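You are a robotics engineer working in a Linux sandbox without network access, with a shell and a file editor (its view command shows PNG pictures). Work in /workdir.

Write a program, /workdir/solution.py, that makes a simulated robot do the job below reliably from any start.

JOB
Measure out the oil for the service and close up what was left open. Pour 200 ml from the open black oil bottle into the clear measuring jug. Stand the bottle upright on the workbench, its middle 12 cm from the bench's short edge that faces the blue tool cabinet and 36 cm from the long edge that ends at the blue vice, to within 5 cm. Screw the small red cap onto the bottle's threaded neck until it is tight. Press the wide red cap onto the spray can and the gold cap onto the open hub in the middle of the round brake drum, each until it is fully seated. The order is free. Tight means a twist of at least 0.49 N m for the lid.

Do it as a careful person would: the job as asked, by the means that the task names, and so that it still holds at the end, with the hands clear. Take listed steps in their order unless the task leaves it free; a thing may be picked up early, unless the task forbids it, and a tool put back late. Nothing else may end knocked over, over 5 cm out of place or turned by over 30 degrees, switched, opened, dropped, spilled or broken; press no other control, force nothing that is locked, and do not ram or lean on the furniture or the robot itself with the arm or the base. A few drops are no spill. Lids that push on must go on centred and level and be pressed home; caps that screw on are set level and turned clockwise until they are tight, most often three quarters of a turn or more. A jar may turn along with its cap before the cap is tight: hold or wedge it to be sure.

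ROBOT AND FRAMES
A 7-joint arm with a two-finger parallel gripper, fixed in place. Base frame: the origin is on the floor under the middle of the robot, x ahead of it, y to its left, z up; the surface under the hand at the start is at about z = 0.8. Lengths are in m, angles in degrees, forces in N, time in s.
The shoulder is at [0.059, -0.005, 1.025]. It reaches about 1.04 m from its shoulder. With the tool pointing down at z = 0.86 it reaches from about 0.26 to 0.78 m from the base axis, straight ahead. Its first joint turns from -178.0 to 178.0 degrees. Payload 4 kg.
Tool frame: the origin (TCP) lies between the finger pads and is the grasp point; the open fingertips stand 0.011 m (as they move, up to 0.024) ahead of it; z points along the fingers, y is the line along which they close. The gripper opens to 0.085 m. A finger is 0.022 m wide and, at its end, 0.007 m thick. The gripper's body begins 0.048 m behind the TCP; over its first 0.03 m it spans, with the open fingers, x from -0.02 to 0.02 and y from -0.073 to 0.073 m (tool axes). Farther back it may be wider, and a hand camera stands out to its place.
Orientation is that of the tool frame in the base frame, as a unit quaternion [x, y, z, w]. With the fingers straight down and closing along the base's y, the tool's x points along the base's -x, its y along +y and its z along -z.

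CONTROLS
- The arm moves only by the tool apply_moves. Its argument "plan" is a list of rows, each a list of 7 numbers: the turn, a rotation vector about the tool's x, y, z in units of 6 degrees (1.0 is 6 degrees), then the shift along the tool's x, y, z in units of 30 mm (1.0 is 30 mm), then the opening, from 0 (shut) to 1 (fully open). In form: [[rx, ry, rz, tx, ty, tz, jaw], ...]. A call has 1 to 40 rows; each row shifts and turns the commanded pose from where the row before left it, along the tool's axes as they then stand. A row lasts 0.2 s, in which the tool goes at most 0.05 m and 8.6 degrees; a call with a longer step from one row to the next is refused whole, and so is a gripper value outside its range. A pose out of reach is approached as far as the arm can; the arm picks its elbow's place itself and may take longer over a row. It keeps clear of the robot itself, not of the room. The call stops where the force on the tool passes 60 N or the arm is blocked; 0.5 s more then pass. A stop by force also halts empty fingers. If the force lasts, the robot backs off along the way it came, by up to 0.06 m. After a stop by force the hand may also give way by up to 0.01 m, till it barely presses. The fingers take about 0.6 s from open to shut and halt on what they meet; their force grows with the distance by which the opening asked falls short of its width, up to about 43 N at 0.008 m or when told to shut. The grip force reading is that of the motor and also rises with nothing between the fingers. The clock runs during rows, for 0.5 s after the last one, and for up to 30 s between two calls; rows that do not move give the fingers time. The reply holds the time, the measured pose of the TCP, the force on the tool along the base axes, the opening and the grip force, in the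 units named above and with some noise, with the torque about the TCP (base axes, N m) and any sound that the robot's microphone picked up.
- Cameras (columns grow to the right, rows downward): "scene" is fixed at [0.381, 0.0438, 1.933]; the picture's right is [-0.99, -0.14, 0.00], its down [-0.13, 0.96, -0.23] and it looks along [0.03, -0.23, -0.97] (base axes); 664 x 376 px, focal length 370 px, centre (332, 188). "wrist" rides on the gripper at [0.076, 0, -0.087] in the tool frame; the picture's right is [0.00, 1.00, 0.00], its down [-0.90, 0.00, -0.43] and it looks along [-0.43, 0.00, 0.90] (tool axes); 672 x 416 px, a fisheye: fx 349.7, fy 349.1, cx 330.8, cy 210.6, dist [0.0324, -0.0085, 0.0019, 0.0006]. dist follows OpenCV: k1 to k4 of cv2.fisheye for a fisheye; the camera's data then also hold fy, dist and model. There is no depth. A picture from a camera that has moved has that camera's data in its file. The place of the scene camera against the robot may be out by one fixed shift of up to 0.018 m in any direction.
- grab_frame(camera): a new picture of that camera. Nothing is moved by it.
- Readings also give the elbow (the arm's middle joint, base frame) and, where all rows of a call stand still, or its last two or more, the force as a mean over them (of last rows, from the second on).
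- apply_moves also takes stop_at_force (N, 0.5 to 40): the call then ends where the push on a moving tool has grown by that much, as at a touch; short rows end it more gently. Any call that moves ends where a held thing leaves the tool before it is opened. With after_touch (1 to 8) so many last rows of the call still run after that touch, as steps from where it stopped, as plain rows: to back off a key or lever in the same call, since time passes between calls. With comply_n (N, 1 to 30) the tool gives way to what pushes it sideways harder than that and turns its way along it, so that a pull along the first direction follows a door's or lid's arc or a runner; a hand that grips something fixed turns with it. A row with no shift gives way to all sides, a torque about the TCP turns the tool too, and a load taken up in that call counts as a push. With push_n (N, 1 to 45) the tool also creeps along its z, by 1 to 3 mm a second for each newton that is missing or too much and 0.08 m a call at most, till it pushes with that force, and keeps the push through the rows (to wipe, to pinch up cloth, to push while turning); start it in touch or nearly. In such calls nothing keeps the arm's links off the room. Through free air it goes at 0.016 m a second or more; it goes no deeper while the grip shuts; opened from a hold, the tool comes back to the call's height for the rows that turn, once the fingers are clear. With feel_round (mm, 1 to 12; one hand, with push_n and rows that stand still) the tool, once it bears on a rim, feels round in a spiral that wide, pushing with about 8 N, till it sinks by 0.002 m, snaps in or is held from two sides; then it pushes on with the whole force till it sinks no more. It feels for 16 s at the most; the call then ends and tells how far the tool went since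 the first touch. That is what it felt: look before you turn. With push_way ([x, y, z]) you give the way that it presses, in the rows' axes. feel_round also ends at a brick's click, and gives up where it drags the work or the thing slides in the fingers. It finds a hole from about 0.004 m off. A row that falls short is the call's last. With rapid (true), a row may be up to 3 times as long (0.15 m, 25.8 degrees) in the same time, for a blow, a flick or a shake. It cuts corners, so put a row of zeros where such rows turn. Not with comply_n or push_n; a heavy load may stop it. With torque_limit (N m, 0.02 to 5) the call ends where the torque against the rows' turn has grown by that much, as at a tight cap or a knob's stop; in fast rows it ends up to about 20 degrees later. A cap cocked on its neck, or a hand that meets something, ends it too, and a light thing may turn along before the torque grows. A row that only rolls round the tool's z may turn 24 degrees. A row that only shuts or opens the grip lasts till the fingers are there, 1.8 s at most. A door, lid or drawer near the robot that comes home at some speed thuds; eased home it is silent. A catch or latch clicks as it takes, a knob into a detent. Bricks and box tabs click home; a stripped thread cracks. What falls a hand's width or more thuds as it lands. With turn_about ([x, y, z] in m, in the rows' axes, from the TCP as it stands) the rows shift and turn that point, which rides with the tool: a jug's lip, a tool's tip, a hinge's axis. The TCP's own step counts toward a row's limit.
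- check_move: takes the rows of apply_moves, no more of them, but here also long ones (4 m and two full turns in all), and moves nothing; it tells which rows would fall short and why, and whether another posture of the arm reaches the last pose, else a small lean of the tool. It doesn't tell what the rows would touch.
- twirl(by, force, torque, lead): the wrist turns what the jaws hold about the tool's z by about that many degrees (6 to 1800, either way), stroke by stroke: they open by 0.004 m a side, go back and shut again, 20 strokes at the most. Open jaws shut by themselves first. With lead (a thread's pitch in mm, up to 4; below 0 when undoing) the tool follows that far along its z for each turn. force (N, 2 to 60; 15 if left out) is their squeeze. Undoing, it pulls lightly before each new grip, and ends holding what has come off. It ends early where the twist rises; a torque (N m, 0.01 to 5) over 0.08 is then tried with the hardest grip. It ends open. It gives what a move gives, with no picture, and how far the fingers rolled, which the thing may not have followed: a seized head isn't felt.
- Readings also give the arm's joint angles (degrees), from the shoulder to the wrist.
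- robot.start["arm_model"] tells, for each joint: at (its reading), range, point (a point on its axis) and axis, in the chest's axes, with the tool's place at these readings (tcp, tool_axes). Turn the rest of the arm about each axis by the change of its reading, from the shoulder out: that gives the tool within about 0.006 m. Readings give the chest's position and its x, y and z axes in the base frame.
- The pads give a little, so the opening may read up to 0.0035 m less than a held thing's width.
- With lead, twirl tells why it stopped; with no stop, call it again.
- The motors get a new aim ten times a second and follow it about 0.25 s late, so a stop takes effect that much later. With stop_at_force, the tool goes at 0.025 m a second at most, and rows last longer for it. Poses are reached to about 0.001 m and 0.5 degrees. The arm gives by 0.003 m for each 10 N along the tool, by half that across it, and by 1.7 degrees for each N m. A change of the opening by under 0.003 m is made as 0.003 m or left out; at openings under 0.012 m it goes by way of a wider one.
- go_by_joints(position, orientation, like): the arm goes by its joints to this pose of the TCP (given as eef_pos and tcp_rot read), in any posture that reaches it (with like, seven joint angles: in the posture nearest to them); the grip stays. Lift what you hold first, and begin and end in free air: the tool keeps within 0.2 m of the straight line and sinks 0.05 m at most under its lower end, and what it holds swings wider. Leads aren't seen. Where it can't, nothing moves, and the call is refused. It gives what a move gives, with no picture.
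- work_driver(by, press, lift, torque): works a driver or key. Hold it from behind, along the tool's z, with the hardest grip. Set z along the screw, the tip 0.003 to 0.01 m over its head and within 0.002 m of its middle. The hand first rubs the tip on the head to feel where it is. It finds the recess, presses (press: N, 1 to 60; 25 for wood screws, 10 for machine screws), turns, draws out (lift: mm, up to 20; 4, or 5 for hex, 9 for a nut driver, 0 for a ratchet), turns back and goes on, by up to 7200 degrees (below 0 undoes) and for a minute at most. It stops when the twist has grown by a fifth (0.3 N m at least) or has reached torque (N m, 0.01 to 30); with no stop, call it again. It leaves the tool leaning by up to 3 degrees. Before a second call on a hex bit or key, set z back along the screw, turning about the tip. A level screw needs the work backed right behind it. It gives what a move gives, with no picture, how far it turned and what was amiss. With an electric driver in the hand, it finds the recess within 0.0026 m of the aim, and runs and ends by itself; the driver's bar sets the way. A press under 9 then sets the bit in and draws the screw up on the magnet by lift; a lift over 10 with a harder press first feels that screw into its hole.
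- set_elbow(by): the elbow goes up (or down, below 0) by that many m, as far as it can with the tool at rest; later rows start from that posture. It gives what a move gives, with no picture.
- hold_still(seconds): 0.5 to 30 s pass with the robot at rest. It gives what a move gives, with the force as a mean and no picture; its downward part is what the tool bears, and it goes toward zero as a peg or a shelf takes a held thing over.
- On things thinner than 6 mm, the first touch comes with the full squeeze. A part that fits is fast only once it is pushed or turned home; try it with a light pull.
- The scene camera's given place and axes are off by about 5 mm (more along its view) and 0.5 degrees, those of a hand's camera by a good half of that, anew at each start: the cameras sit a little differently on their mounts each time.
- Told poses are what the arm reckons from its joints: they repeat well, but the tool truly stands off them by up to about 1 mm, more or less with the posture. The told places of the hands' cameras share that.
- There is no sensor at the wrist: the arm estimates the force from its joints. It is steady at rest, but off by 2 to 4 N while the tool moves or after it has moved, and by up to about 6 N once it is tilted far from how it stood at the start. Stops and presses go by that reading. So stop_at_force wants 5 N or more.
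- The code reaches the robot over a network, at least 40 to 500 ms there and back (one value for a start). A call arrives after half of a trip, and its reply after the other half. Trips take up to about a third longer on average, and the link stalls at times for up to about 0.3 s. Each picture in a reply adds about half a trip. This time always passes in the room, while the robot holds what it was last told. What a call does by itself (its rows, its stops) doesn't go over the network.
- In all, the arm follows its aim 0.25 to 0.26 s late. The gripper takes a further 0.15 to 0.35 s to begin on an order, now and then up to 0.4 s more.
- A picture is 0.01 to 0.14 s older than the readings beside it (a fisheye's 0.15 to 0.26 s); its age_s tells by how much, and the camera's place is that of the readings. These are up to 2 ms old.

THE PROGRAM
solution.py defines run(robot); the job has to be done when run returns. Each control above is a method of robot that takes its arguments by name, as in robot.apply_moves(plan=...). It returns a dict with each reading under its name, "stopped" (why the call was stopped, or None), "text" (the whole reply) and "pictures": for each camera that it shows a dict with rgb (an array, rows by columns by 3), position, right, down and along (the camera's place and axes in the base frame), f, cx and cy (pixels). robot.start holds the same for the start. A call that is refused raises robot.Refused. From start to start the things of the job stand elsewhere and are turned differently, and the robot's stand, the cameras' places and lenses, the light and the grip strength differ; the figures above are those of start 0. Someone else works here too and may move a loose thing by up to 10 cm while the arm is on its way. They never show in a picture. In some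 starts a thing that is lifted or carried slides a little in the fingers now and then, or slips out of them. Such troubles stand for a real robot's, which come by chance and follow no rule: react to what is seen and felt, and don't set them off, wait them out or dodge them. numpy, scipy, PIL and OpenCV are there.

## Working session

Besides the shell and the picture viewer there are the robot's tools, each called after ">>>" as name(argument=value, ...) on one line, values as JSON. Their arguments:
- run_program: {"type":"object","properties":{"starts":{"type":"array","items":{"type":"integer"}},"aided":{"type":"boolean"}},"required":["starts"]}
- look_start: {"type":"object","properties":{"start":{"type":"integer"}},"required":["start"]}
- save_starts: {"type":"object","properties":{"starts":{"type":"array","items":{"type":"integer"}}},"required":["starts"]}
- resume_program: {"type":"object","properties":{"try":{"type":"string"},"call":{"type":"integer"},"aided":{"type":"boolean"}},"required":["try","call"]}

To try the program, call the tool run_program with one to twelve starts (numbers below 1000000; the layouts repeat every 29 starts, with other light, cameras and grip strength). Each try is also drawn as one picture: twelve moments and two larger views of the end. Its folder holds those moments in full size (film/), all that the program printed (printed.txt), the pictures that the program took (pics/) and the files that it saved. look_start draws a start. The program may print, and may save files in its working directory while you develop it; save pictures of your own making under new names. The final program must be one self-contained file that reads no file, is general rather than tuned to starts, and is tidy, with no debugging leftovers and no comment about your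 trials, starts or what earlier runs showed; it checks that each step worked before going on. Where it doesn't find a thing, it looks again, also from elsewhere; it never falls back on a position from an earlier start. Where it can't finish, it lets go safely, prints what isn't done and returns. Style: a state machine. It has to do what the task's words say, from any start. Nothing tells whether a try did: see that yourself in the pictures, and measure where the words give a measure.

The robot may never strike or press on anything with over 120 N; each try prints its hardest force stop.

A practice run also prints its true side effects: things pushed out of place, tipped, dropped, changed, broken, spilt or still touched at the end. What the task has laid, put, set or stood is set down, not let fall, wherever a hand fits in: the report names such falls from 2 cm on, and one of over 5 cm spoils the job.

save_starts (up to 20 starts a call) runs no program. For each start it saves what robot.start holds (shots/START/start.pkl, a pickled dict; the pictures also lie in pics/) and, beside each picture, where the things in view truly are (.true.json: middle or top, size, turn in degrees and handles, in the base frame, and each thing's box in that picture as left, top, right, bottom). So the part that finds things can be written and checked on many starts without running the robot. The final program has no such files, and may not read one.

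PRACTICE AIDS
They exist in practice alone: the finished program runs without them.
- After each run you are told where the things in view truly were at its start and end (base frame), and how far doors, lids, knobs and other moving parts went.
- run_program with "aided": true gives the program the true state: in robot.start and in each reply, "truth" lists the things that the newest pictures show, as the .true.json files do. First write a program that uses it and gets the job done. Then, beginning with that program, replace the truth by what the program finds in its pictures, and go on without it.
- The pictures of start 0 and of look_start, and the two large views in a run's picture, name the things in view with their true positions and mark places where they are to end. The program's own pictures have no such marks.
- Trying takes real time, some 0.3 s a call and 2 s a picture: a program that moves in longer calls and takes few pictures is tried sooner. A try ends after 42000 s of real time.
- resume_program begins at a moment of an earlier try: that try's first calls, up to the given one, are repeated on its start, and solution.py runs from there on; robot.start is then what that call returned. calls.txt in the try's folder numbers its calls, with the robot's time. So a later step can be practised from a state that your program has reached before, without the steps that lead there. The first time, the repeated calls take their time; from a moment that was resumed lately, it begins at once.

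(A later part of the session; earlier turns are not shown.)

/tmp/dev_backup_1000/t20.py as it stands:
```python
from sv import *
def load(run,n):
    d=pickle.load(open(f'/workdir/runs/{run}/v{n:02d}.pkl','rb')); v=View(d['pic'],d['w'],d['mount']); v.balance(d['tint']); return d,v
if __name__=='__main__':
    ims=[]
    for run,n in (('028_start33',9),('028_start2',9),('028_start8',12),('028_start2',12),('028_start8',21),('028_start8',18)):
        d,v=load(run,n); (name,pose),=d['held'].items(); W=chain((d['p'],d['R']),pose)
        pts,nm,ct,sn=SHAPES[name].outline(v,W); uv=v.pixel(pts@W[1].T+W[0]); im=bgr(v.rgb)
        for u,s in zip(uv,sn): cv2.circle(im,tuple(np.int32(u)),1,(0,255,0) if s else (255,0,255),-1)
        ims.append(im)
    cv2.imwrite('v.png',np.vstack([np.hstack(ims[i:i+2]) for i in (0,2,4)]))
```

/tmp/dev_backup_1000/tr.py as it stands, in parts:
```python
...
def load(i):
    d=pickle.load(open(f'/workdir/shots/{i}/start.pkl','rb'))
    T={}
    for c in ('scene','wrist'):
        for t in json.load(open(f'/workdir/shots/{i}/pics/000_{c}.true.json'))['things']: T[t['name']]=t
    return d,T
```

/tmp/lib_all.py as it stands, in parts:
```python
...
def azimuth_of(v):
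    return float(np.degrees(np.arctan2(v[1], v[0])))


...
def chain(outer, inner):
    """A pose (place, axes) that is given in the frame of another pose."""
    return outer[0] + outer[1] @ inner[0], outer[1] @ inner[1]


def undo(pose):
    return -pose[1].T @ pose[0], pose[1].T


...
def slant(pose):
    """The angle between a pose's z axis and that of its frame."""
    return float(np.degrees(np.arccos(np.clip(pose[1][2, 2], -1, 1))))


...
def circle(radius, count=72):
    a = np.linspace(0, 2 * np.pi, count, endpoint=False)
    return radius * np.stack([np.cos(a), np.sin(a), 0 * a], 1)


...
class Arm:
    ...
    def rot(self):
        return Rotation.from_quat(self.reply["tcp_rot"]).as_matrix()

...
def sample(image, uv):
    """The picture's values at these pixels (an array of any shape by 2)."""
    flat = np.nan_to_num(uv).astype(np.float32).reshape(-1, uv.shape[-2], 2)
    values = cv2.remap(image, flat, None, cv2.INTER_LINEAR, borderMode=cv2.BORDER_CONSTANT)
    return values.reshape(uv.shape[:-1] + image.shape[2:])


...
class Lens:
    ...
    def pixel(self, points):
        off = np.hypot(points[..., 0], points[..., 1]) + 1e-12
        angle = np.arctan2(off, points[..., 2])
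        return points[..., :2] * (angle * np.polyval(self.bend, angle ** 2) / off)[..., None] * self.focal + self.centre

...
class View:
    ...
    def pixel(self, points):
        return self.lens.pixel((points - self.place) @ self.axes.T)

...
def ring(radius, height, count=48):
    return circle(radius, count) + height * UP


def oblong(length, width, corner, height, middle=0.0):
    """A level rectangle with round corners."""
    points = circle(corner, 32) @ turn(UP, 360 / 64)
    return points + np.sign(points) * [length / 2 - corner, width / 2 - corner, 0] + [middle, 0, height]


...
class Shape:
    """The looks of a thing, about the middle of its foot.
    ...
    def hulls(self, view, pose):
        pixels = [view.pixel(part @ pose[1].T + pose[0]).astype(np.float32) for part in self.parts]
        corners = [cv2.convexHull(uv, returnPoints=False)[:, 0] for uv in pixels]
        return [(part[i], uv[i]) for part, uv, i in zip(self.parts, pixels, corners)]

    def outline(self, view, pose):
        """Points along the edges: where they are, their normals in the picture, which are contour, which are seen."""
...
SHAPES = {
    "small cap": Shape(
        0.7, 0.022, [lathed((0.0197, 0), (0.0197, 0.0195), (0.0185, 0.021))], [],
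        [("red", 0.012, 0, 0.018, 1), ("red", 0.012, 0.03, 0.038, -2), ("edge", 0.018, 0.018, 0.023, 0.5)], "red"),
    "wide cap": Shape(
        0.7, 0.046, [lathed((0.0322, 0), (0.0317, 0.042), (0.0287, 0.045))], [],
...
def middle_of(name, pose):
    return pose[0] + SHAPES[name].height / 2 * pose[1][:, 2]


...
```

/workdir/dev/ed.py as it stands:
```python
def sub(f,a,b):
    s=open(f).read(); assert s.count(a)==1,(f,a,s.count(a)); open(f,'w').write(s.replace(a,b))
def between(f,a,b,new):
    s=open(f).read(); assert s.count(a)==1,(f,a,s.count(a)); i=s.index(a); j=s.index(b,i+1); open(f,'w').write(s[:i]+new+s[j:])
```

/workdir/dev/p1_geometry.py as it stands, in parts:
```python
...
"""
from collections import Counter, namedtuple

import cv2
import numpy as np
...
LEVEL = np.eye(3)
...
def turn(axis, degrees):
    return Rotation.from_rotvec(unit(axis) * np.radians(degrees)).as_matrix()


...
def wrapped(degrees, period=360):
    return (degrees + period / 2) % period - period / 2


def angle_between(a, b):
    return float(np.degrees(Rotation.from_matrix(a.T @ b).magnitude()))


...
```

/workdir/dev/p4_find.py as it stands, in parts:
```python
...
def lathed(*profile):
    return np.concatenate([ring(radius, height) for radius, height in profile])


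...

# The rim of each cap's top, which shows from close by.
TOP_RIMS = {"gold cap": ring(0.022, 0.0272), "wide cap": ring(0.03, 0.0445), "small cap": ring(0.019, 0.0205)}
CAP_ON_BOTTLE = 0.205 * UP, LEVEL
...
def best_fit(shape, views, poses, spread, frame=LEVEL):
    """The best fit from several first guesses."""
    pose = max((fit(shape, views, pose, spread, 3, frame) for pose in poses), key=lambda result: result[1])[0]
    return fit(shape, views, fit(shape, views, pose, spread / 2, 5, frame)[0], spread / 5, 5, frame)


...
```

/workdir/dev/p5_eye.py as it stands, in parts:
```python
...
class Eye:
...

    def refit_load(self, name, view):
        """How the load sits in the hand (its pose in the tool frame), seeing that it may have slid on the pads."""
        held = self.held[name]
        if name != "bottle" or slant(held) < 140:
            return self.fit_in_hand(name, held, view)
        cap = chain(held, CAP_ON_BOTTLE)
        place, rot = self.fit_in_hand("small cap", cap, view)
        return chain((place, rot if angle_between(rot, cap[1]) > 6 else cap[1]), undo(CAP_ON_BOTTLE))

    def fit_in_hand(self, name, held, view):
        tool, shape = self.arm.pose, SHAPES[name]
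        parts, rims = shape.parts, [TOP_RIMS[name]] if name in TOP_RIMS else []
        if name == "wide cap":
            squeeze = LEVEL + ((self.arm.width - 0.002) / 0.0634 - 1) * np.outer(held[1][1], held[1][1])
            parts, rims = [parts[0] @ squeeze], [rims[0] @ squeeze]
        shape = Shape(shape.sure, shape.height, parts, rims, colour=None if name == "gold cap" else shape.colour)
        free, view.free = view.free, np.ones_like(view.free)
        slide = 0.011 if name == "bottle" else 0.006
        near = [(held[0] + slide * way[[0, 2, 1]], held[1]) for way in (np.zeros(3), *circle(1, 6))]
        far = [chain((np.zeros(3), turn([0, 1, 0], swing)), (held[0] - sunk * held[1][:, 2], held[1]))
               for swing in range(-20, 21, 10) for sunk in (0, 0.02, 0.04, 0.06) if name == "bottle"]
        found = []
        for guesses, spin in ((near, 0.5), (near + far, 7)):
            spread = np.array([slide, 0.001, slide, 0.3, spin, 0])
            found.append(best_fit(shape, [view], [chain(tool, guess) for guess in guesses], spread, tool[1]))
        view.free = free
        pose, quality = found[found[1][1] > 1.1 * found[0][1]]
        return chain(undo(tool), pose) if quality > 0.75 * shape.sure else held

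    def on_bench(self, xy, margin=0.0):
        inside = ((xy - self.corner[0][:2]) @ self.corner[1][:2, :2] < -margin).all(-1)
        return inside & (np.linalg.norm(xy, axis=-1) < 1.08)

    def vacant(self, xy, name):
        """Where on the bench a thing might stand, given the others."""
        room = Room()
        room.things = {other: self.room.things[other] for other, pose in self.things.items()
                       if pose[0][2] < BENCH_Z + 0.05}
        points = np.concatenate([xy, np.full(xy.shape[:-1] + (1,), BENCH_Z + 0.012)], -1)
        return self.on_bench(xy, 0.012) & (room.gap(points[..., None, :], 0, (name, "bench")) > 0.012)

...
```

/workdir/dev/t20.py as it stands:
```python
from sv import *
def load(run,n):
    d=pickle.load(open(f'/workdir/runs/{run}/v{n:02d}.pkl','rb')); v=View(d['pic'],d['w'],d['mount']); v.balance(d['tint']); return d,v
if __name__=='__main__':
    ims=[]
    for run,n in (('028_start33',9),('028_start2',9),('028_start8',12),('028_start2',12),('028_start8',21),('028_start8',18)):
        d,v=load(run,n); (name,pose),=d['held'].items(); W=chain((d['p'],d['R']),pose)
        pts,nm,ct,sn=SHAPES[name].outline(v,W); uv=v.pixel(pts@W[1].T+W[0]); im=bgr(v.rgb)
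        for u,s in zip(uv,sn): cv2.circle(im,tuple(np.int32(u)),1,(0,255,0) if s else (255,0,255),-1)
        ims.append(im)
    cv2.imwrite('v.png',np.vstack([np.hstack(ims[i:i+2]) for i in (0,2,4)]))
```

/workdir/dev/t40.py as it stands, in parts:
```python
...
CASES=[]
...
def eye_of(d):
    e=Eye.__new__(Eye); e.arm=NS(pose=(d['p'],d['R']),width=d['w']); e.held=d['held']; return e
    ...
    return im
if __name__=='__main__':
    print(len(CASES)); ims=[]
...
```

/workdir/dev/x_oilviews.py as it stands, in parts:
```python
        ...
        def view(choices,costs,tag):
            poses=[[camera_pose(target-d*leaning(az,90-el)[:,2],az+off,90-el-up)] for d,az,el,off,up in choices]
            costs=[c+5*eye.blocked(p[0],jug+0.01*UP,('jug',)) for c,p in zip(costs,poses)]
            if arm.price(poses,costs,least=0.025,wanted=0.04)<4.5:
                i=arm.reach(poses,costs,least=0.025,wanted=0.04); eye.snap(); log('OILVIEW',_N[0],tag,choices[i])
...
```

```bash
cd /workdir/dev; export OMP_NUM_THREADS=1; python3 - <<'EOF'
from t40 import *
rows=[]
for run,n in CASES:
    d=pickle.load(open(f'/workdir/runs/{run}/v{n:02d}.pkl','rb')); t=d['truth'].get('bottle'); W=chain((d['p'],d['R']),d['held']['bottle'])
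    if t is None: continue
    e=d['R'].T@(np.array(t['centre'])-middle_of('bottle',W))
    print(run,n,d['who'],'prior err tool',(1e3*e).round(1),'tilt',t['tilt'],'model %.1f'%slant(W),'yaw',t['yaw'],'%.1f'%azimuth_of(W[1][:,0]),'w',d['w'],'pitch %.0f'%slant(d['held']['bottle']))
EOF
grep -h '"motor oil bottle"' -A12 ../shots/0/*wrist*.true.json ../shots/0/pics/*scene*.true.json 2>/dev/null | head -40
```

```text
029_start0 19 watch_load prior err tool [-0.3 -0.  -1.6] tilt 0 model 0.1 yaw 90.0 89.9 w 0.0552 pitch 126
029_start0 20 watch_load prior err tool [ 0.3 -1.2  0.5] tilt 1 model 0.3 yaw 60.0 59.7 w 0.0552 pitch 126
029_start1 20 watch_load prior err tool [ 0.7 -0.5 -0.5] tilt 0 model 0.2 yaw -165.0 14.9 w 0.0556 pitch 110
029_start1 21 watch_load prior err tool [-1.1 -0.3 -2.1] tilt 1 model 0.2 yaw -166.0 15.1 w 0.0556 pitch 110
029_start12 19 watch_load prior err tool [ 0.   0.1 -0.6] tilt 0 model 0.2 yaw -90.0 90.0 w 0.0557 pitch 118
029_start12 20 watch_load prior err tool [-0.8 -1.4 -1.5] tilt 1 model 0.1 yaw -105.0 74.6 w 0.0557 pitch 119
029_start15 22 watch_load prior err tool [ 0.5 -0.4  0.2] tilt 0 model 0.2 yaw -180.0 -0.1 w 0.0558 pitch 118
029_start15 23 watch_load prior err tool [ 1.4 -0.6  0.7] tilt 0 model 0.2 yaw 165.0 -14.8 w 0.0558 pitch 118
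029_start23 26 watch_load prior err tool [-55.4  -1.    9.2] tilt 14 model 0.1 yaw -150.0 30.5 w 0.0502 pitch 110
029_start9 25 watch_load prior err tool [-0.2  0.4  0.4] tilt 0 model 0.1 yaw -135.0 45.0 w 0.0555 pitch 118
029_start9 26 watch_load prior err tool [ 7.4  0.3 -2.2] tilt 1 model 0.1 yaw -151.0 29.9 w 0.0555 pitch 118
035_start15 21 watch_load prior err tool [0.8 0.3 0.9] tilt 0 model 0.2 yaw 179.0 -0.6 w 0.0558 pitch 118
035_start15 22 watch_load prior err tool [ 1.  -0.1 -2. ] tilt 2 model 0.2 yaw 169.0 -10.0 w 0.0558 pitch 119
035_start15 23 watch_load prior err tool [ 0.3 -1.5 -1.5] tilt 55 model 54.9 yaw 170.0 -10.2 w 0.0561 pitch 119
035_start15 24 watch_load prior err tool [ 0.5 -0.6 -0.5] tilt 1 model 0.2 yaw 180.0 0.2 w 0.0561 pitch 119
035_start15 25 watch_load prior err tool [ 0.5 -0.  -1.9] tilt 2 model 0.2 yaw 170.0 -9.8 w 0.0561 pitch 120
035_start15 26 watch_load prior err tool [-6.1 -1.3  6.4] tilt 53 model 54.7 yaw 174.0 -10.0 w 0.0558 pitch 119
035_start15 27 watch_load prior err tool [ 0.2  0.3 -3.7] tilt 3 model 0.1 yaw 178.0 -1.1 w 0.0558 pitch 116
035_start15 28 watch_load prior err tool [-0.1  0.2 -3.8] tilt 3 model 0.0 yaw 170.0 -9.9 w 0.0558 pitch 116
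035_start15 29 watch_load prior err tool [-0.1 -0.5 -3.5] tilt 54 model 55.0 yaw 172.0 -10.2 w 0.0558 pitch 116
035_start15 30 watch_load prior err tool [-0.1 -0.5 -3. ] tilt 3 model 0.2 yaw 179.0 -1.6 w 0.0558 pitch 116
035_start15 31 watch_load prior err tool [-0.1 -0.4 -3.9] tilt 3 model 0.0 yaw 166.0 -14.6 w 0.0558 pitch 116
035_start21 21 watch_load prior err tool [-0.8  0.5 -1. ] tilt 0 model 0.1 yaw 120.0 120.1 w 0.056 pitch 118
035_start21 22 watch_load prior err tool [ 2.6  0.3 -2.1] tilt 6 model 0.1 yaw 149.0 150.0 w 0.056 pitch 118
035_start21 23 watch_load prior err tool [5.4 1.  0.6] tilt 54 model 55.0 yaw 150.0 150.0 w 0.056 pitch 111
035_start21 24 watch_load prior err tool [-1.4  1.   1.4] tilt 3 model 0.3 yaw 149.0 149.9 w 0.056 pitch 111
035_start21 25 watch_load prior err tool [-1.8  1.6 -2.7] tilt 2 model 0.2 yaw 149.0 150.0 w 0.056 pitch 111
035_start21 26 watch_load prior err tool [ 0.2  2.3 -1.6] tilt 54 model 55.1 yaw 150.0 149.8 w 0.056 pitch 110
035_start21 27 watch_load prior err tool [-1.2  1.4 -1.5] tilt 1 model 0.1 yaw 149.0 150.0 w 0.056 pitch 110
035_start21 28 watch_load prior err tool [-0.7  1.  -0.8] tilt 1 model 0.1 yaw 88.0 90.1 w 0.056 pitch 109
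035_start4 18 watch_load prior err tool [-1.2 -0.6 -1.3] tilt 0 model 0.2 yaw 165.0 -15.1 w 0.0557 pitch 126
035_start4 19 watch_load prior err tool [ 0.8 -1.9  1.3] tilt 5 model 0.3 yaw -160.0 20.1 w 0.0557 pitch 126
035_start4 20 watch_load prior err tool [ 6.8 -1.5 -4.1] tilt 54 model 54.9 yaw -160.0 19.9 w 0.0557 pitch 120
035_start4 21 watch_load prior err tool [-1.6 -1.6  5.5] tilt 2 model 0.1 yaw -90.0 90.0 w 0.0557 pitch 120
035_start4 22 watch_load prior err tool [-2.2 -2.5  3.2] tilt 2 model 0.1 yaw -60.0 120.0 w 0.0557 pitch 122
035_start4 23 watch_load prior err tool [-1.2 -1.9 -2. ] tilt 56 model 55.3 yaw -58.0 119.9 w 0.0557 pitch 122
035_start4 24 watch_load prior err tool [-4.3 -2.7  0.7] tilt 5 model 0.3 yaw -105.0 75.4 w 0.0552 pitch 121
035_start4 25 watch_load prior err tool [ 0.3 -0.8 -0.8] tilt 0 model 0.1 yaw -76.0 104.8 w 0.0552 pitch 116
035_start8 21 watch_load prior err tool [ 1.  -0.4  2.9] tilt 0 model 0.3 yaw -120.0 59.9 w 0.0552 pitch 110
035_start8 22 watch_load prior err tool [-0.3 -0.5 -4.6] tilt 3 model 0.2 yaw -150.0 30.0 w 0.0552 pitch 112
035_start8 23 watch_load prior err tool [-5.5 -1.5 -1.1] tilt 54 model 54.9 yaw -152.0 30.2 w 0.0552 pitch 112
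035_start8 24 watch_load prior err tool [-10.3  -1.7  -4.9] tilt 9 model 0.1 yaw -105.0 74.0 w 0.0547 pitch 112
035_start8 25 watch_load prior err tool [-6.8 -2.5  4.1] tilt 6 model 0.2 yaw -73.0 105.0 w 0.0545 pitch 104
035_start8 26 watch_load prior err tool [-0.4 -2.7 -2.1] tilt 1 model 0.0 yaw -73.0 105.0 w 0.0545 pitch 98
035_start8 29 watch_load prior err tool [-0.3 -0.6 -1.1] tilt 0 model 0.2 yaw -60.0 119.9 w 0.0552 pitch 110
035_start8 30 watch_load prior err tool [-1.  -1.4 -2.1] tilt 2 model 0.1 yaw -70.0 110.0 w 0.0552 pitch 112
035_start8 31 watch_load prior err tool [-0.9 -0.8 -0.1] tilt 55 model 54.9 yaw -69.0 109.8 w 0.0552 pitch 111
035_start8 32 watch_load prior err tool [-1.  -0.9 -1.2] tilt 1 model 0.1 yaw -60.0 119.7 w 0.0552 pitch 111
035_start8 33 watch_load prior err tool [-0.5 -0.9 -2.4] tilt 2 model 0.2 yaw -70.0 110.0 w 0.0552 pitch 112
035_start8 34 watch_load prior err tool [-1.3 -0.7 -2.4] tilt 55 model 55.1 yaw -68.0 109.9 w 0.0552 pitch 112
035_start8 35 watch_load prior err tool [-2.2 -1.3 -3.1] tilt 2 model 0.2 yaw -60.0 119.8 w 0.0552 pitch 112
035_start8 36 watch_load prior err tool [-1.4 -0.8 -2.8] tilt 2 model 0.2 yaw -75.0 105.3 w 0.0552 pitch 112
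036_start12 18 watch_load prior err tool [-0.5 -0.1 -0.1] tilt 0 model 0.0 yaw -89.0 90.2 w 0.0557 pitch 118
036_start12 19 watch_load prior err tool [ 0.2 -0.4 -1. ] tilt 1 model 0.4 yaw -109.0 70.2 w 0.0557 pitch 118
036_start12 20 watch_load prior err tool [ 0.3 -1.4 -1.3] tilt 55 model 55.1 yaw -109.0 69.9 w 0.0557 pitch 119
036_start12 21 watch_load prior err tool [-0.8 -1.8 -1.3] tilt 1 model 0.2 yaw -89.0 90.0 w 0.0557 pitch 119
036_start12 22 watch_load prior err tool [-0.3 -1.3 -1.3] tilt 1 model 0.3 yaw -104.0 75.1 w 0.0557 pitch 119
036_start21 21 watch_load prior err tool [-0.5  0.3 -1.4] tilt 0 model 0.1 yaw 120.0 120.0 w 0.056 pitch 118
036_start21 30 watch_load prior err tool [0.5 0.9 1.7] tilt 0 model 0.1 yaw 164.0 164.8 w 0.056 pitch 110
036_start21 31 watch_load prior err tool [-2.  -0.6 -1.1] tilt 1 model 0.2 yaw 150.0 150.0 w 0.056 pitch 111
036_start21 32 watch_load prior err tool [ 0.3 -1.  -2.4] tilt 56 model 55.2 yaw 151.0 149.9 w 0.056 pitch 111
036_start21 33 watch_load prior err tool [-2.3 -1.4  1.7] tilt 4 model 0.1 yaw 148.0 147.8 w 0.056 pitch 111
036_start21 34 watch_load prior err tool [-3.5 -0.4 -5.4] tilt 4 model 0.4 yaw 91.0 90.1 w 0.056 pitch 111
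036_start21 37 watch_load prior err tool [0.5 0.7 2. ] tilt 0 model 0.2 yaw 105.0 104.8 w 0.056 pitch 110
036_start21 38 watch_load prior err tool [ 5.4  0.2 -1.8] tilt 1 model 0.2 yaw 150.0 149.8 w 0.056 pitch 110
036_start21 39 watch_load prior err tool [ 6.  -0.4 -2.3] tilt 56 model 55.2 yaw 151.0 150.4 w 0.056 pitch 110
036_start21 40 watch_load prior err tool [-4.6 -1.4  5. ] tilt 5 model 0.1 yaw 148.0 148.3 w 0.0555 pitch 110
036_start21 41 watch_load prior err tool [-0.4 -0.5  0.4] tilt 0 model 0.3 yaw 151.0 150.1 w 0.0555 pitch 104
036_start21 42 watch_load prior err tool [ 0.3 -0.1 -0. ] tilt 55 model 54.5 yaw 150.0 149.9 w 0.0555 pitch 105
036_start21 43 watch_load prior err tool [-0.9 -0.6  1. ] tilt 1 model 0.2 yaw 163.0 162.0 w 0.0555 pitch 104
036_start21 44 watch_load prior err tool [ 0.4 -1.2 -0. ] tilt 1 model 0.1 yaw 91.0 90.4 w 0.0555 pitch 104
036_start23 22 watch_load prior err tool [-3.4 -0.4 -0.6] tilt 13 model 0.4 yaw -150.0 30.5 w 0.0551 pitch 110
036_start23 23 watch_load prior err tool [ 0.2  0.2 -3. ] tilt 1 model 0.1 yaw -161.0 20.1 w 0.0551 pitch 97
036_start23 24 watch_load prior err tool [-4.5 -0.1 -1.4] tilt 55 model 55.2 yaw -159.0 20.0 w 0.0554 pitch 97
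036_start23 25 watch_load prior err tool [-0.9  0.1 -1.8] tilt 2 model 0.3 yaw -121.0 59.8 w 0.0551 pitch 95
036_start23 26 watch_load prior err tool [-3.3 -0.8 -3.9] tilt 4 model 0.2 yaw -80.0 99.9 w 0.0551 pitch 94
036_start23 27 watch_load prior err tool [-7.5 -0.7 -6.9] tilt 11 model 0.2 yaw -90.0 89.6 w 0.0551 pitch 93
036_start23 28 watch_load prior err tool [ 0.3 -0.9 -4.5] tilt 2 model 0.1 yaw -74.0 105.3 w 0.0551 pitch 84
036_start23 31 watch_load prior err tool [-0.  -0.2  1.1] tilt 0 model 0.2 yaw -45.0 134.8 w 0.0554 pitch 110
036_start23 32 watch_load prior err tool [-0.4 -0.1 -1.8] tilt 1 model 0.1 yaw -75.0 105.4 w 0.0554 pitch 111
036_start26 17 watch_load prior err tool [-1.   0.3 -2.2] tilt 0 model 0.1 yaw 134.0 134.5 w 0.0552 pitch 126
036_start26 18 watch_load prior err tool [-3.4 -1.6  2.3] tilt 2 model 0.2 yaw 110.0 110.0 w 0.0552 pitch 126
036_start26 19 watch_load prior err tool [ 1.6 -0.6 -1.1] tilt 54 model 54.7 yaw 112.0 109.9 w 0.0552 pitch 125
036_start26 20 watch_load prior err tool [-3.7 -0.5  2.7] tilt 3 model 0.2 yaw 134.0 133.9 w 0.0552 pitch 121
036_start26 21 watch_load prior err tool [-1.7 -1.  -3. ] tilt 1 model 0.2 yaw 120.0 120.2 w 0.0552 pitch 119
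036_start5 21 watch_load prior err tool [-0.6 -0.6 -0.5] tilt 1 model 0.3 yaw 165.0 -15.1 w 0.0559 pitch 126
036_start5 22 watch_load prior err tool [ 0.1 -1.1 -0.9] tilt 0 model 0.2 yaw -170.0 9.6 w 0.0559 pitch 126
036_start5 23 watch_load prior err tool [-0.2 -1.6 -0.2] tilt 54 model 54.9 yaw -170.0 10.4 w 0.0559 pitch 126
036_start5 24 watch_load prior err tool [-1.1 -0.8 -1.3] tilt 9 model 0.1 yaw -150.0 30.3 w 0.0559 pitch 126
036_start5 25 watch_load prior err tool [10.6 -1.4  7.8] tilt 6 model 0.1 yaw 134.0 -45.2 w 0.0559 pitch 123
036_start5 26 watch_load prior err tool [-0.2  0.8 -0.3] tilt 1 model 0.3 yaw 135.0 -45.2 w 0.0559 pitch 117
036_start8 21 watch_load prior err tool [-2.4 -0.5  3.7] tilt 2 model 0.2 yaw -120.0 59.8 w 0.0552 pitch 110
{"time_s": 0.0, "things": [{"name": "motor oil bottle", "centre": [0.397, 0.014, 0.911], "size": [0.117, 0.058, 0.223], "yaw": 45.0, "tilt": 0, "foot_top_z": [0.8, 1.023], "box": [306, 242, 348, 281]}, {"name": "measuring jug", "centre": [0.591, -0.133, 0.872], "size": [0.173, 0.12, 0.145], "yaw": -31.0, "tilt": 0, "foot_top_z": [0.8, 0.945], "handles": [[0.66, -0.175, 0.88]], "box": [242, 179, 292, 226]}, {"name": "workbench top", "top": [0.552, -0.226, 0.8], "size": [0.58, 0.52], "yaw": 135.0}, {"name": "penetrating oil can", "centre": [0.61, -0.374, 0.881], "size": [0.066, 0.066, 0.162], "yaw": 79.0, "tilt": 0, "foot_top_z": [0.8, 0.961], "box": [262, 109, 289, 145]}, {"name": "brake drum", "centre": [0.433, -0.663, 0.834], "size": [0.188, 0.188, 0.068], "yaw": 7.0, "tilt": 0, "foot_top_z": [0.8, 0.868], "box": [316, 33, 371, 88]}, {"name": "spark plug", "centre": [0.361, -0.332, 0.843], "size": [0.02, 0.02, 0.066], "yaw": 149.0, "tilt": 0, "foot_top_z": [0.81, 0.876]}, {"name": "mower cylinder head", "centre": [0.361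, -0.332, 0.818], "size": [0.114, 0.104, 0.035], "yaw": 149.0, "tilt": 0, "foot_top_z": [0.8, 0.835]}, {"name": "lid", "centre": [0.24, -0.368, 0.811], "size": [0.04, 0.04, 0.022], "yaw": 135.0, "tilt": 0, "foot_top_z": [0.8, 0.822]}]}Traceback (most recent call last):
  File "<stdin>", line 4, in <module>
AttributeError: 'NoneType' object has no attribute 'get'
```

```bash
cd /workdir/dev; export OMP_NUM_THREADS=1; cat > t43.py <<'EOF'
from t40 import *
CASES=[c for c in CASES if (pickle.load(open('/workdir/runs/%s/v%02d.pkl'%c,'rb'))['truth'] or {}).get('bottle')]
def truish(d):
    """prior moved to the true centre"""
    t=d['truth']['bottle']; W=chain((d['p'],d['R']),d['held']['bottle'])
    return chain(undo((d['p'],d['R'])),(W[0]+np.array(t['centre'])-middle_of('bottle',W),W[1]))
if __name__=='__main__':
    ims=[]
    for run,n in (('036_start21',21),('036_start12',18),('036_start26',17),('036_start21',42)):
        d,v=load(run,n); im=bgr(255*(v.rgb/255)**0.55); im=cv2.resize(im[:,110:560],None,fx=1.6,fy=1.6,interpolation=cv2.INTER_CUBIC)
        W=chain((d['p'],d['R']),truish(d)); pts=SHAPES['bottle'].outline(v,W)[0]; pts=np.concatenate([pts,ring(0.0165,0.21,24)])
        for u in v.pixel(pts@W[1].T+W[0]): cv2.circle(im,tuple(np.int32((u-[110,0])*1.6).tolist()),1,(0,0,255),-1)
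        cv2.putText(im,'%s:%d'%(run,n),(4,16),0,0.5,(0,255,255),1); ims.append(im)
    cv2.imwrite('v.png',np.vstack([np.hstack(ims[i:i+2]) for i in range(0,len(ims),2)]))
EOF
python3 t43.py
```

```text
(no output)
```

View /workdir/dev/v.png

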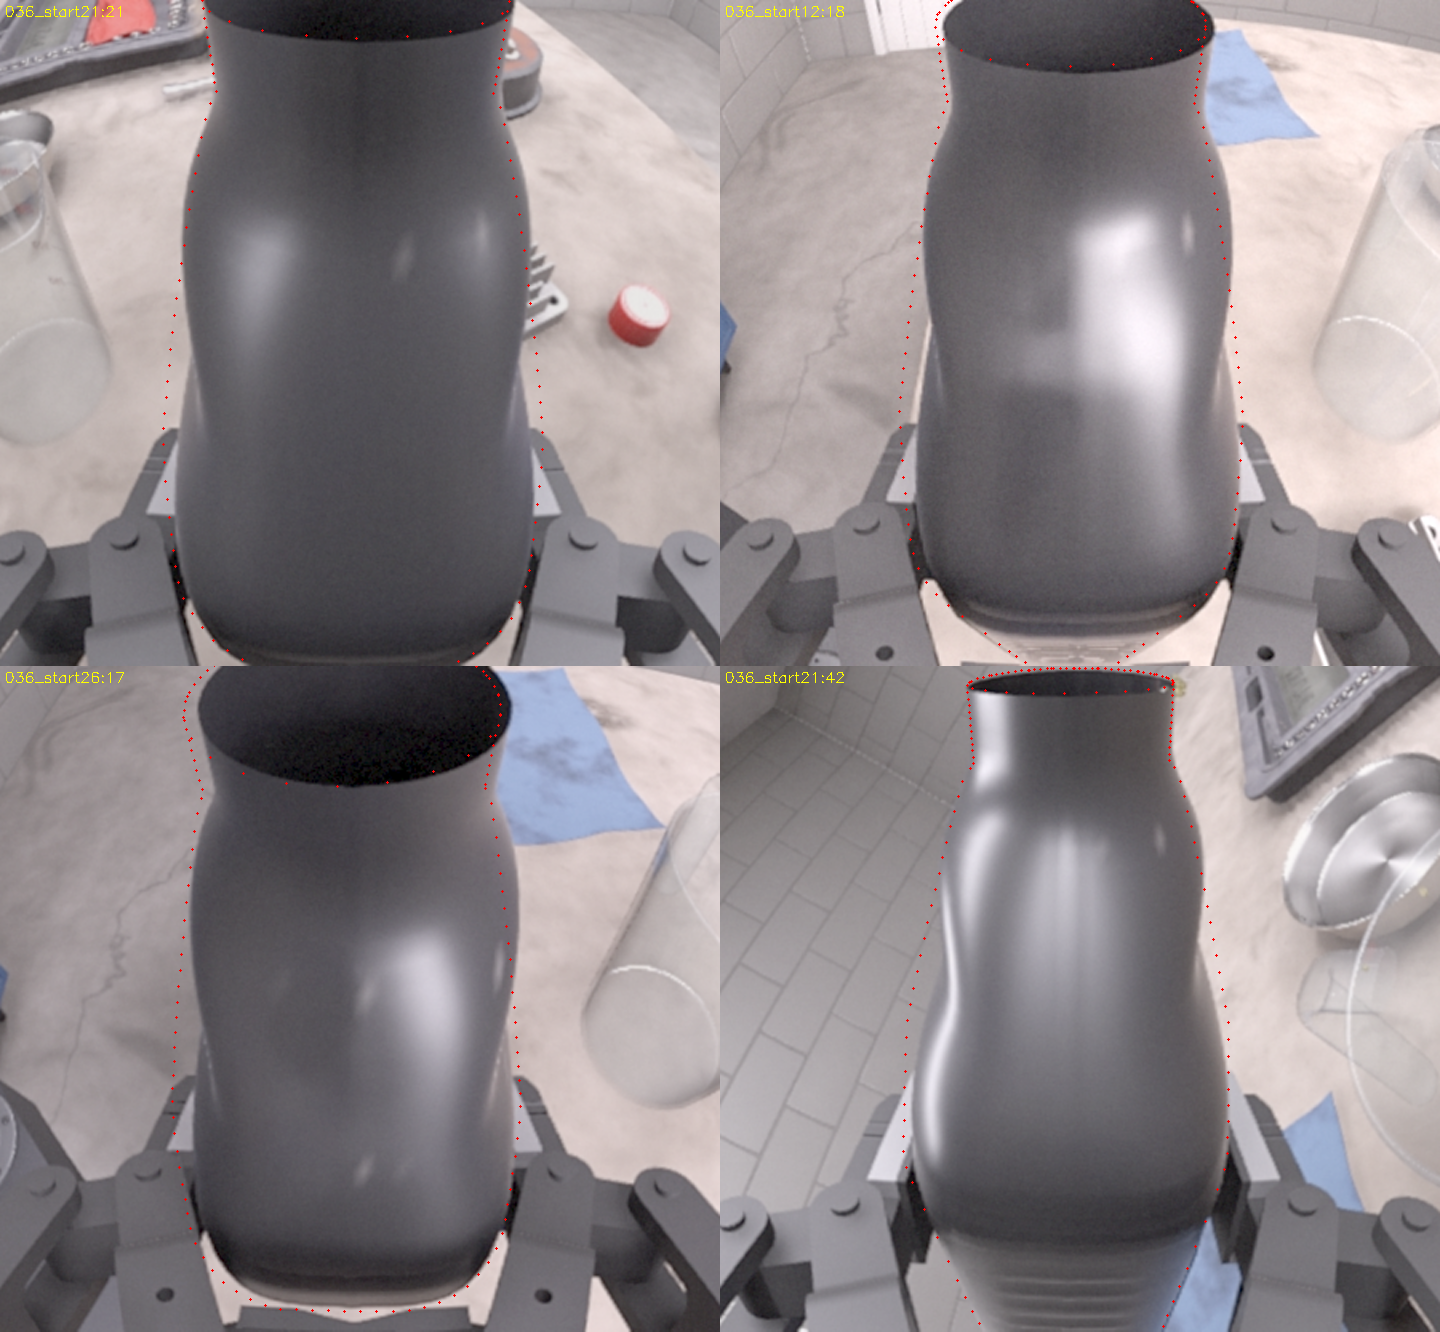

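```bash
cd /workdir/dev; export OMP_NUM_THREADS=1; cat > t44.py <<'EOF'
from t43 import *
H=(0.147,0.156,0.166,0.177,0.186)
X0=np.array([[0.1175,0.054,0.69],[0.112,0.053,0.75],[0.092,0.049,0.85],[0.066,0.046,0.95],[0.045,0.040,1.0]])
def make(X,neck=(0.0165,0.194,0.0165,0.21)):
    S=[oblong(0.1175,0.054,0.0186,0.008)]+[oblong(l,w,min(1,k)*min(w,l)/2,h) for (l,w,k),h in zip(X,H)]+[ring(neck[0],neck[1],32),ring(neck[2],neck[3],32)]
    return Shape(0.55,0.223,[np.concatenate(p) for p in zip(S,S[1:])],[ring(neck[2],neck[3])],colour=None)
good=[]
for c in CASES:
    d,v=load(*c); t=d['truth']['bottle']; W=chain((d['p'],d['R']),d['held']['bottle'])
    if t['tilt']<=1 and slant(W)<1 and np.linalg.norm(np.array(t['centre'])-middle_of('bottle',W))<0.004:
        v.free[:]=1; v.free[:2]=0; v.free[-2:]=0; good.append([c,d,v,chain((d['p'],d['R']),truish(d))])
print(len(good))
def target(v,sh,W,r):
    pts,nm,ct,seen=sh.outline(v,W); uv=v.pixel(pts@W[1].T+W[0]); k=seen&(uv[:,1]<300)|seen&(uv[:,1]>345)&(np.abs(uv[:,0]-331)<85); uv,nm=uv[k],nm[k]
    s=np.arange(-r,r+.1,0.5); wave=np.stack([nm[:,0]**2-nm[:,1]**2,2*nm.prod(1)],1)
    e=(sample(v.edges,uv[:,None]+s[:,None]*nm[:,None])*wave[:,None]).sum(2); i=e.argmax(1); ok=e.max(1)>0.6
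    return (uv+s[i][:,None]*nm)[ok],ct[k][ok]
def resid(v,sh,W,tg):
    uv,ct=tg; hulls=[h for _,h in sh.hulls(v,W)]; rim=v.pixel(sh.rims[0]@W[1].T+W[0]).astype(np.float32)
    return np.array([max(cv2.pointPolygonTest(h,p,True) for h in hulls) if c else cv2.pointPolygonTest(rim,p,True) for p,c in zip(uv.tolist(),ct)])
def mv(d,W,x):
    R=d['R']; rot=Rotation.from_rotvec(R@x[3:],degrees=True).as_matrix()@W[1]; m=middle_of('bottle',W)+R@x[:3]*1e-3
    return m-0.1115*rot[:,2],rot
if __name__=='__main__':
    X=X0.copy(); neck=np.array([0.0165,0.194,0.0165,0.21]); xs=np.zeros((len(good),6)); sd=np.array([1,1,1,0.4,0.6,0.7])
    for it,r in enumerate((12,8,6,4,3,3)):
        sh=make(X,neck); T=[]
        for k,(c,d,v,W) in enumerate(good):
            tg=target(v,sh,mv(d,W,xs[k]),r); T.append(tg)
            xs[k]=optimize.least_squares(lambda x:np.concatenate([resid(v,sh,mv(d,W,x),tg)/3,x/sd]),xs[k],loss='soft_l1',diff_step=None,x_scale=1,jac=lambda x,f=(lambda x:np.concatenate([resid(v,sh,mv(d,W,x),tg)/3,x/sd])):np.column_stack([(f(x+0.05*e)-f(x))/0.05 for e in np.eye(6)]),max_nfev=5).x
        sc=np.concatenate([np.tile([0.006,0.003,0.15],5),[0.001,0.002,0.001,0.001]]); p0=np.concatenate([X0.ravel(),[0.0165,0.194,0.0165,0.21]])
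        def f(z):
            p=p0+z*sc; sh=make(p[:15].reshape(5,3),p[15:])
            return np.concatenate([resid(v,sh,mv(d,W,xs[k]),T[k])/3 for k,(c,d,v,W) in enumerate(good)]+[z])
        z=(np.concatenate([X.ravel(),neck])-p0)/sc
        def jac(z):
            f0=f(z); return np.column_stack([(f(z+0.03*e)-f0)/0.03 for e in np.eye(19)])
        R=optimize.least_squares(f,z,jac=jac,loss='soft_l1',max_nfev=4); p=p0+R.x*sc; X,neck=p[:15].reshape(5,3),p[15:]
        print(it,'med px %.2f'%np.median(np.abs(R.fun*3)),X.round(4).tolist(),neck.round(4),'xs mean',xs.mean(0).round(2),'sd',xs.std(0).round(2),flush=True)
    pickle.dump((X,neck),open('/tmp/neck.pkl','wb'))
    ims=[]; sh=make(X,neck)
    for k in (0,len(good)//3,2*len(good)//3,len(good)-1):
        c,d,v,W=good[k]; W=mv(d,W,xs[k]); im=bgr(255*(v.rgb/255)**0.55); im=cv2.resize(im[:,110:560],None,fx=1.3,fy=1.3,interpolation=cv2.INTER_CUBIC)
        for u in v.pixel(sh.outline(v,W)[0]@W[1].T+W[0]): cv2.circle(im,tuple(np.int32((u-[110,0])*1.3).tolist()),1,(0,0,255),-1)
        ims.append(im)
    cv2.imwrite('v.png',np.vstack([np.hstack(ims[i:i+2]) for i in range(0,len(ims),2)]))
EOF
time python3 t44.py
```

```text
43
0 med px 0.68 [[0.1181, 0.054, 0.6897], [0.1069, 0.0527, 0.9014], [0.0836, 0.0453, 1.0941], [0.069, 0.044, 0.9999], [0.0524, 0.0432, 1.0]] [0.0166 0.1965 0.0164 0.2099] xs mean [0.54 0.48 0.36 0.01 0.46 0.15] sd [0.89 0.58 0.81 0.5  0.78 0.3 ]
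1 med px 0.45 [[0.1185, 0.0539, 0.7097], [0.104, 0.0529, 1.0113], [0.0652, 0.0455, 0.8404], [0.0691, 0.0434, 0.9732], [0.0531, 0.0437, 1.0]] [0.0165 0.1973 0.0163 0.2099] xs mean [0.32 0.58 0.11 0.06 0.16 0.08] sd [0.72 0.59 0.66 0.24 0.63 0.24]
2 med px 0.45 [[0.1186, 0.0538, 0.7185], [0.1025, 0.053, 1.0087], [0.0643, 0.0456, 0.8658], [0.0696, 0.0433, 0.9688], [0.0531, 0.0437, 1.0]] [0.0165 0.1974 0.0163 0.2099] xs mean [ 0.18  0.57 -0.13  0.05  0.01  0.11] sd [0.72 0.57 0.63 0.3  0.64 0.24]
3 med px 0.46 [[0.1186, 0.0536, 0.7239], [0.1009, 0.053, 1.0039], [0.0635, 0.0458, 0.8959], [0.07, 0.0432, 0.9698], [0.0531, 0.0437, 1.0]] [0.0165 0.1975 0.0163 0.2099] xs mean [ 0.14  0.57 -0.16  0.04 -0.03  0.1 ] sd [0.7  0.58 0.62 0.26 0.62 0.22]
4 med px 0.47 [[0.1187, 0.0536, 0.7276], [0.0996, 0.053, 0.9867], [0.0628, 0.0459, 0.9317], [0.0705, 0.0431, 0.9805], [0.0532, 0.0437, 1.0]] [0.0165 0.1976 0.0163 0.2099] xs mean [ 0.11  0.57 -0.21  0.03 -0.06  0.11] sd [0.69 0.58 0.64 0.26 0.63 0.22]
5 med px 0.47 [[0.1187, 0.0537, 0.7321], [0.0994, 0.053, 1.0086], [0.0631, 0.046, 0.9692], [0.0714, 0.0432, 1.0092], [0.0531, 0.0437, 1.0]] [0.0165 0.1976 0.0164 0.2099] xs mean [ 0.08  0.57 -0.24  0.02 -0.08  0.11] sd [0.69 0.58 0.63 0.25 0.62 0.22]
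real	0m35.385s
user	0m34.046s
sys	0m0.917s
```

View /workdir/dev/v.png

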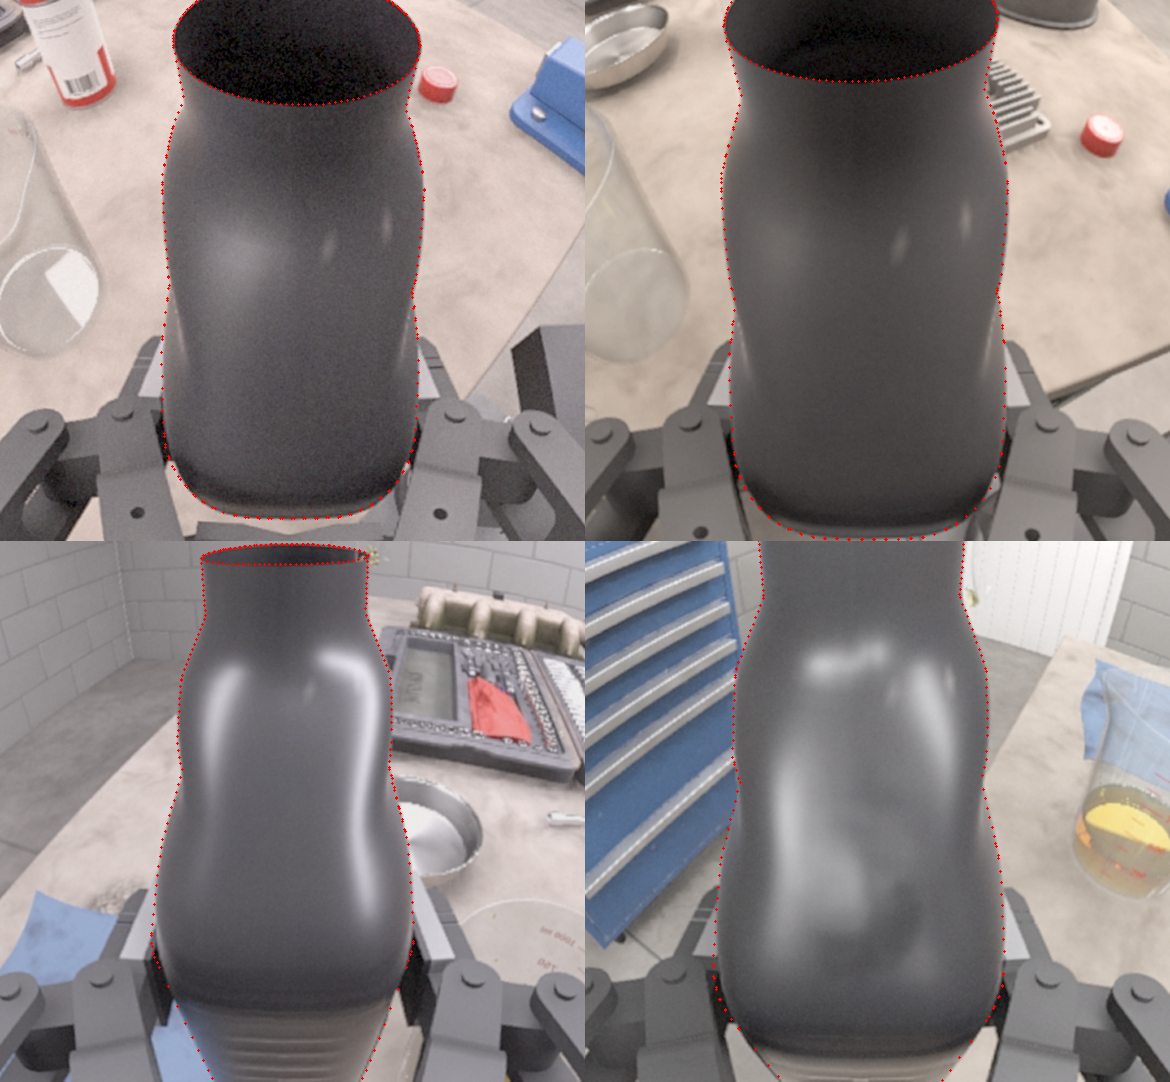

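```bash
cd /workdir/dev; export OMP_NUM_THREADS=1; python3 - <<'EOF'
import sys; sys.path.insert(0,'/workdir/dev')
from ed import *
f='/workdir/dev/p4_find.py'
sub(f,'''# The rim of each cap's top''','''# The bottle as it shows from close by, when it is held from one end.
BOTTLE_IN_HAND = Shape(
    0.5, 0.223,
    [np.concatenate([oblong(0.1175, 0.054, 0.0186, 0.008), oblong(0.1187, 0.0537, 0.0197, 0.147),
                     oblong(0.0994, 0.053, 0.0265, 0.156), oblong(0.0631, 0.046, 0.0223, 0.166)]),
     np.concatenate([oblong(0.0631, 0.046, 0.0223, 0.166), oblong(0.0714, 0.0432, 0.0216, 0.177),
                     oblong(0.0531, 0.0437, 0.0218, 0.186), ring(0.0165, 0.1976)]),
     lathed((0.0165, 0.1976), (0.0164, 0.21))], [ring(0.0164, 0.21)[12:37], ring(0.0164, 0.21)[np.r_[36:48, :13]]][:0] + [ring(0.0164, 0.21)])
# The rim of each cap's top''')
sub(f,'[ring(0.0164, 0.21)[12:37], ring(0.0164, 0.21)[np.r_[36:48, :13]]][:0] + ','')
f='/workdir/dev/p5_eye.py'
between(f,'    def refit_load','    def on_bench','''    def refit_load(self, name, view):
        """How the load sits in the hand (its pose in the tool frame), seeing that it may have slid on the pads."""
        held, whole = self.held[name], copy(view)
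        whole.free = np.ones_like(view.free)
        if name != "bottle":
            return self.refit_cap(name, held, whole)
        if slant(held) < 140:
            return self.refit_bottle(held, whole)
        cap = chain(held, CAP_ON_BOTTLE)
        place, rot = self.refit_cap("small cap", cap, whole)
        return chain((place, rot if angle_between(rot, cap[1]) > 6 else cap[1]), undo(CAP_ON_BOTTLE))

    def refit_cap(self, name, held, view):
        tool, shape = self.arm.pose, SHAPES[name]
        parts, rims = shape.parts, [TOP_RIMS[name]] if name in TOP_RIMS else []
        if name == "wide cap":
            squeeze = LEVEL + ((self.arm.width - 0.002) / 0.0634 - 1) * np.outer(held[1][1], held[1][1])
            parts, rims = [parts[0] @ squeeze], [rims[0] @ squeeze]
        shape = Shape(shape.sure, shape.height, parts, rims, colour=None if name == "gold cap" else shape.colour)
        guesses = [chain(tool, (held[0] + 0.006 * way[[0, 2, 1]], held[1])) for way in (np.zeros(3), *circle(1, 6))]
        found = [best_fit(shape, [view], guesses, np.array([0.006, 0.001, 0.006, 0.3, spin, 0]), tool[1])
                 for spin in (0.5, 7)]
        pose, quality = found[found[1][1] > 1.1 * found[0][1]]
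        return chain(undo(tool), pose) if quality > 0.75 * shape.sure else held

    def refit_bottle(self, held, view):
        """Fits the bottle in a grip from its end: first roughly to softened edges, from many guesses, then finely."""
        tool, shape, soft = self.arm.pose, BOTTLE_IN_HAND, copy(view)
        soft.edges = 3 * cv2.GaussianBlur(view.edges, (0, 0), 4)
        spread = np.array([0.01, 0.001, 0.01, 0.3, 6, 0])
        slid = [chain(tool, chain((np.zeros(3), turn([0, 1, 0], swing)), (held[0] - sunk * held[1][:, 2], held[1])))
                for swing in range(-20, 21, 10) for sunk in (0, 0.015, 0.03, 0.045, 0.06)]
        found = []
        for guesses, reach in (([chain(tool, held)], 0.3), ([chain(tool, held)], 1), (slid, 1)):
            rough = best_fit(shape, [soft], guesses, reach * spread, tool[1])[0]
            found.append(best_fit(shape, [view], [rough], spread / 5, tool[1]))
        pose, quality = max(found, key=lambda result: result[1])
        self.q = [round(x[1], 2) for x in found]
        return chain(undo(tool), pose) if quality > 0.75 * shape.sure else held

''')
sub('/workdir/dev/p1_geometry.py','from collections import Counter, namedtuple\n','from collections import Counter, namedtuple\nfrom copy import copy\n')
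EOF
cat > t45.py <<'EOF'
from t43 import *
E=[]
for c in CASES[int(sys.argv[1])::2]:
    d,v=load(*c); t=d['truth']['bottle']; e=eye_of(d); t0=time.process_time(); a=e.refit_load('bottle',v); dt=time.process_time()-t0
    W,P=chain((d['p'],d['R']),a),chain((d['p'],d['R']),d['held']['bottle'])
    err=1e3*d['R'].T@(np.array(t['centre'])-middle_of('bottle',W)); pe=1e3*np.linalg.norm(np.array(t['centre'])-middle_of('bottle',P))
    te=slant(W)-t['tilt'] if t['tilt']<30 else wrapped(azimuth_of(W[1][:,0])-t['yaw'],180)
    E.append((np.linalg.norm(err),te,dt,max(e.q)))
    if np.linalg.norm(err)>3 or abs(te)>2: print(c,'prior %.1f'%pe,'err',err.round(1),'tilt',t['tilt'],'te %.1f'%te,e.q)
E=np.array(E); print('median',np.median(np.abs(E),0).round(2),'90%',np.percentile(np.abs(E),90,0).round(2),'min q',E[:,3].min())
EOF
python3 t45.py 0 > /tmp/a.txt & python3 t45.py 1; wait; cat /tmp/a.txt
```

```text
('036_start21', 39) prior 6.4 err [ 3.8 -5.8 -8.2] tilt 56 te 8.8 [0.31, 0.45, 0.46]
('036_start23', 24) prior 4.7 err [-0.2 -0.3 -3.1] tilt 55 te 2.0 [0.81, 0.8, 0.8]
('036_start23', 28) prior 4.6 err [ -0.5  -0.5 -11.3] tilt 2 te 2.0 [0.81, 0.8, 0.8]
median [1.43 0.53 0.44 0.82] 90% [2.36 1.08 0.49 0.89] min q 0.46
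('029_start23', 26) prior 56.2 err [ 0.7 -1.9 -4.7] tilt 14 te -1.5 [0.16, 0.21, 0.76]
('035_start8', 25) prior 8.3 err [-0.1 -2.7 -1.8] tilt 6 te -0.4 [0.83, 0.84, 0.82]
('036_start21', 38) prior 5.7 err [ 4.6 -0.5  1.4] tilt 1 te 10.9 [0.31, 0.43, 0.43]
('036_start23', 27) prior 10.2 err [ -0.6  -0.9 -11.1] tilt 11 te -5.8 [0.72, 0.75, 0.75]
median [1.47 0.53 0.45 0.81] 90% [2.83 1.09 0.5  0.88] min q 0.43
```

```bash
cd /workdir/dev; export OMP_NUM_THREADS=1; cat > t46.py <<'EOF'
from t43 import *
ims=[]
for c in (('036_start21',39),('036_start21',38),('036_start23',27),('036_start23',28)):
    d,v=load(*c); a=eye_of(d).refit_load('bottle',v); im=bgr(255*(v.rgb/255)**0.55)
    for P,col in ((d['held']['bottle'],(0,0,255)),(a,(0,255,0))):
        W=chain((d['p'],d['R']),P)
        for u in v.pixel(BOTTLE_IN_HAND.outline(v,W)[0]@W[1].T+W[0]): cv2.circle(im,tuple(np.int32(u).tolist()),1,col,-1)
    ims.append(im)
cv2.imwrite('v.png',np.vstack([np.hstack(ims[i:i+2]) for i in range(0,len(ims),2)]))
EOF
python3 t46.py
```

```text
(no output)
```

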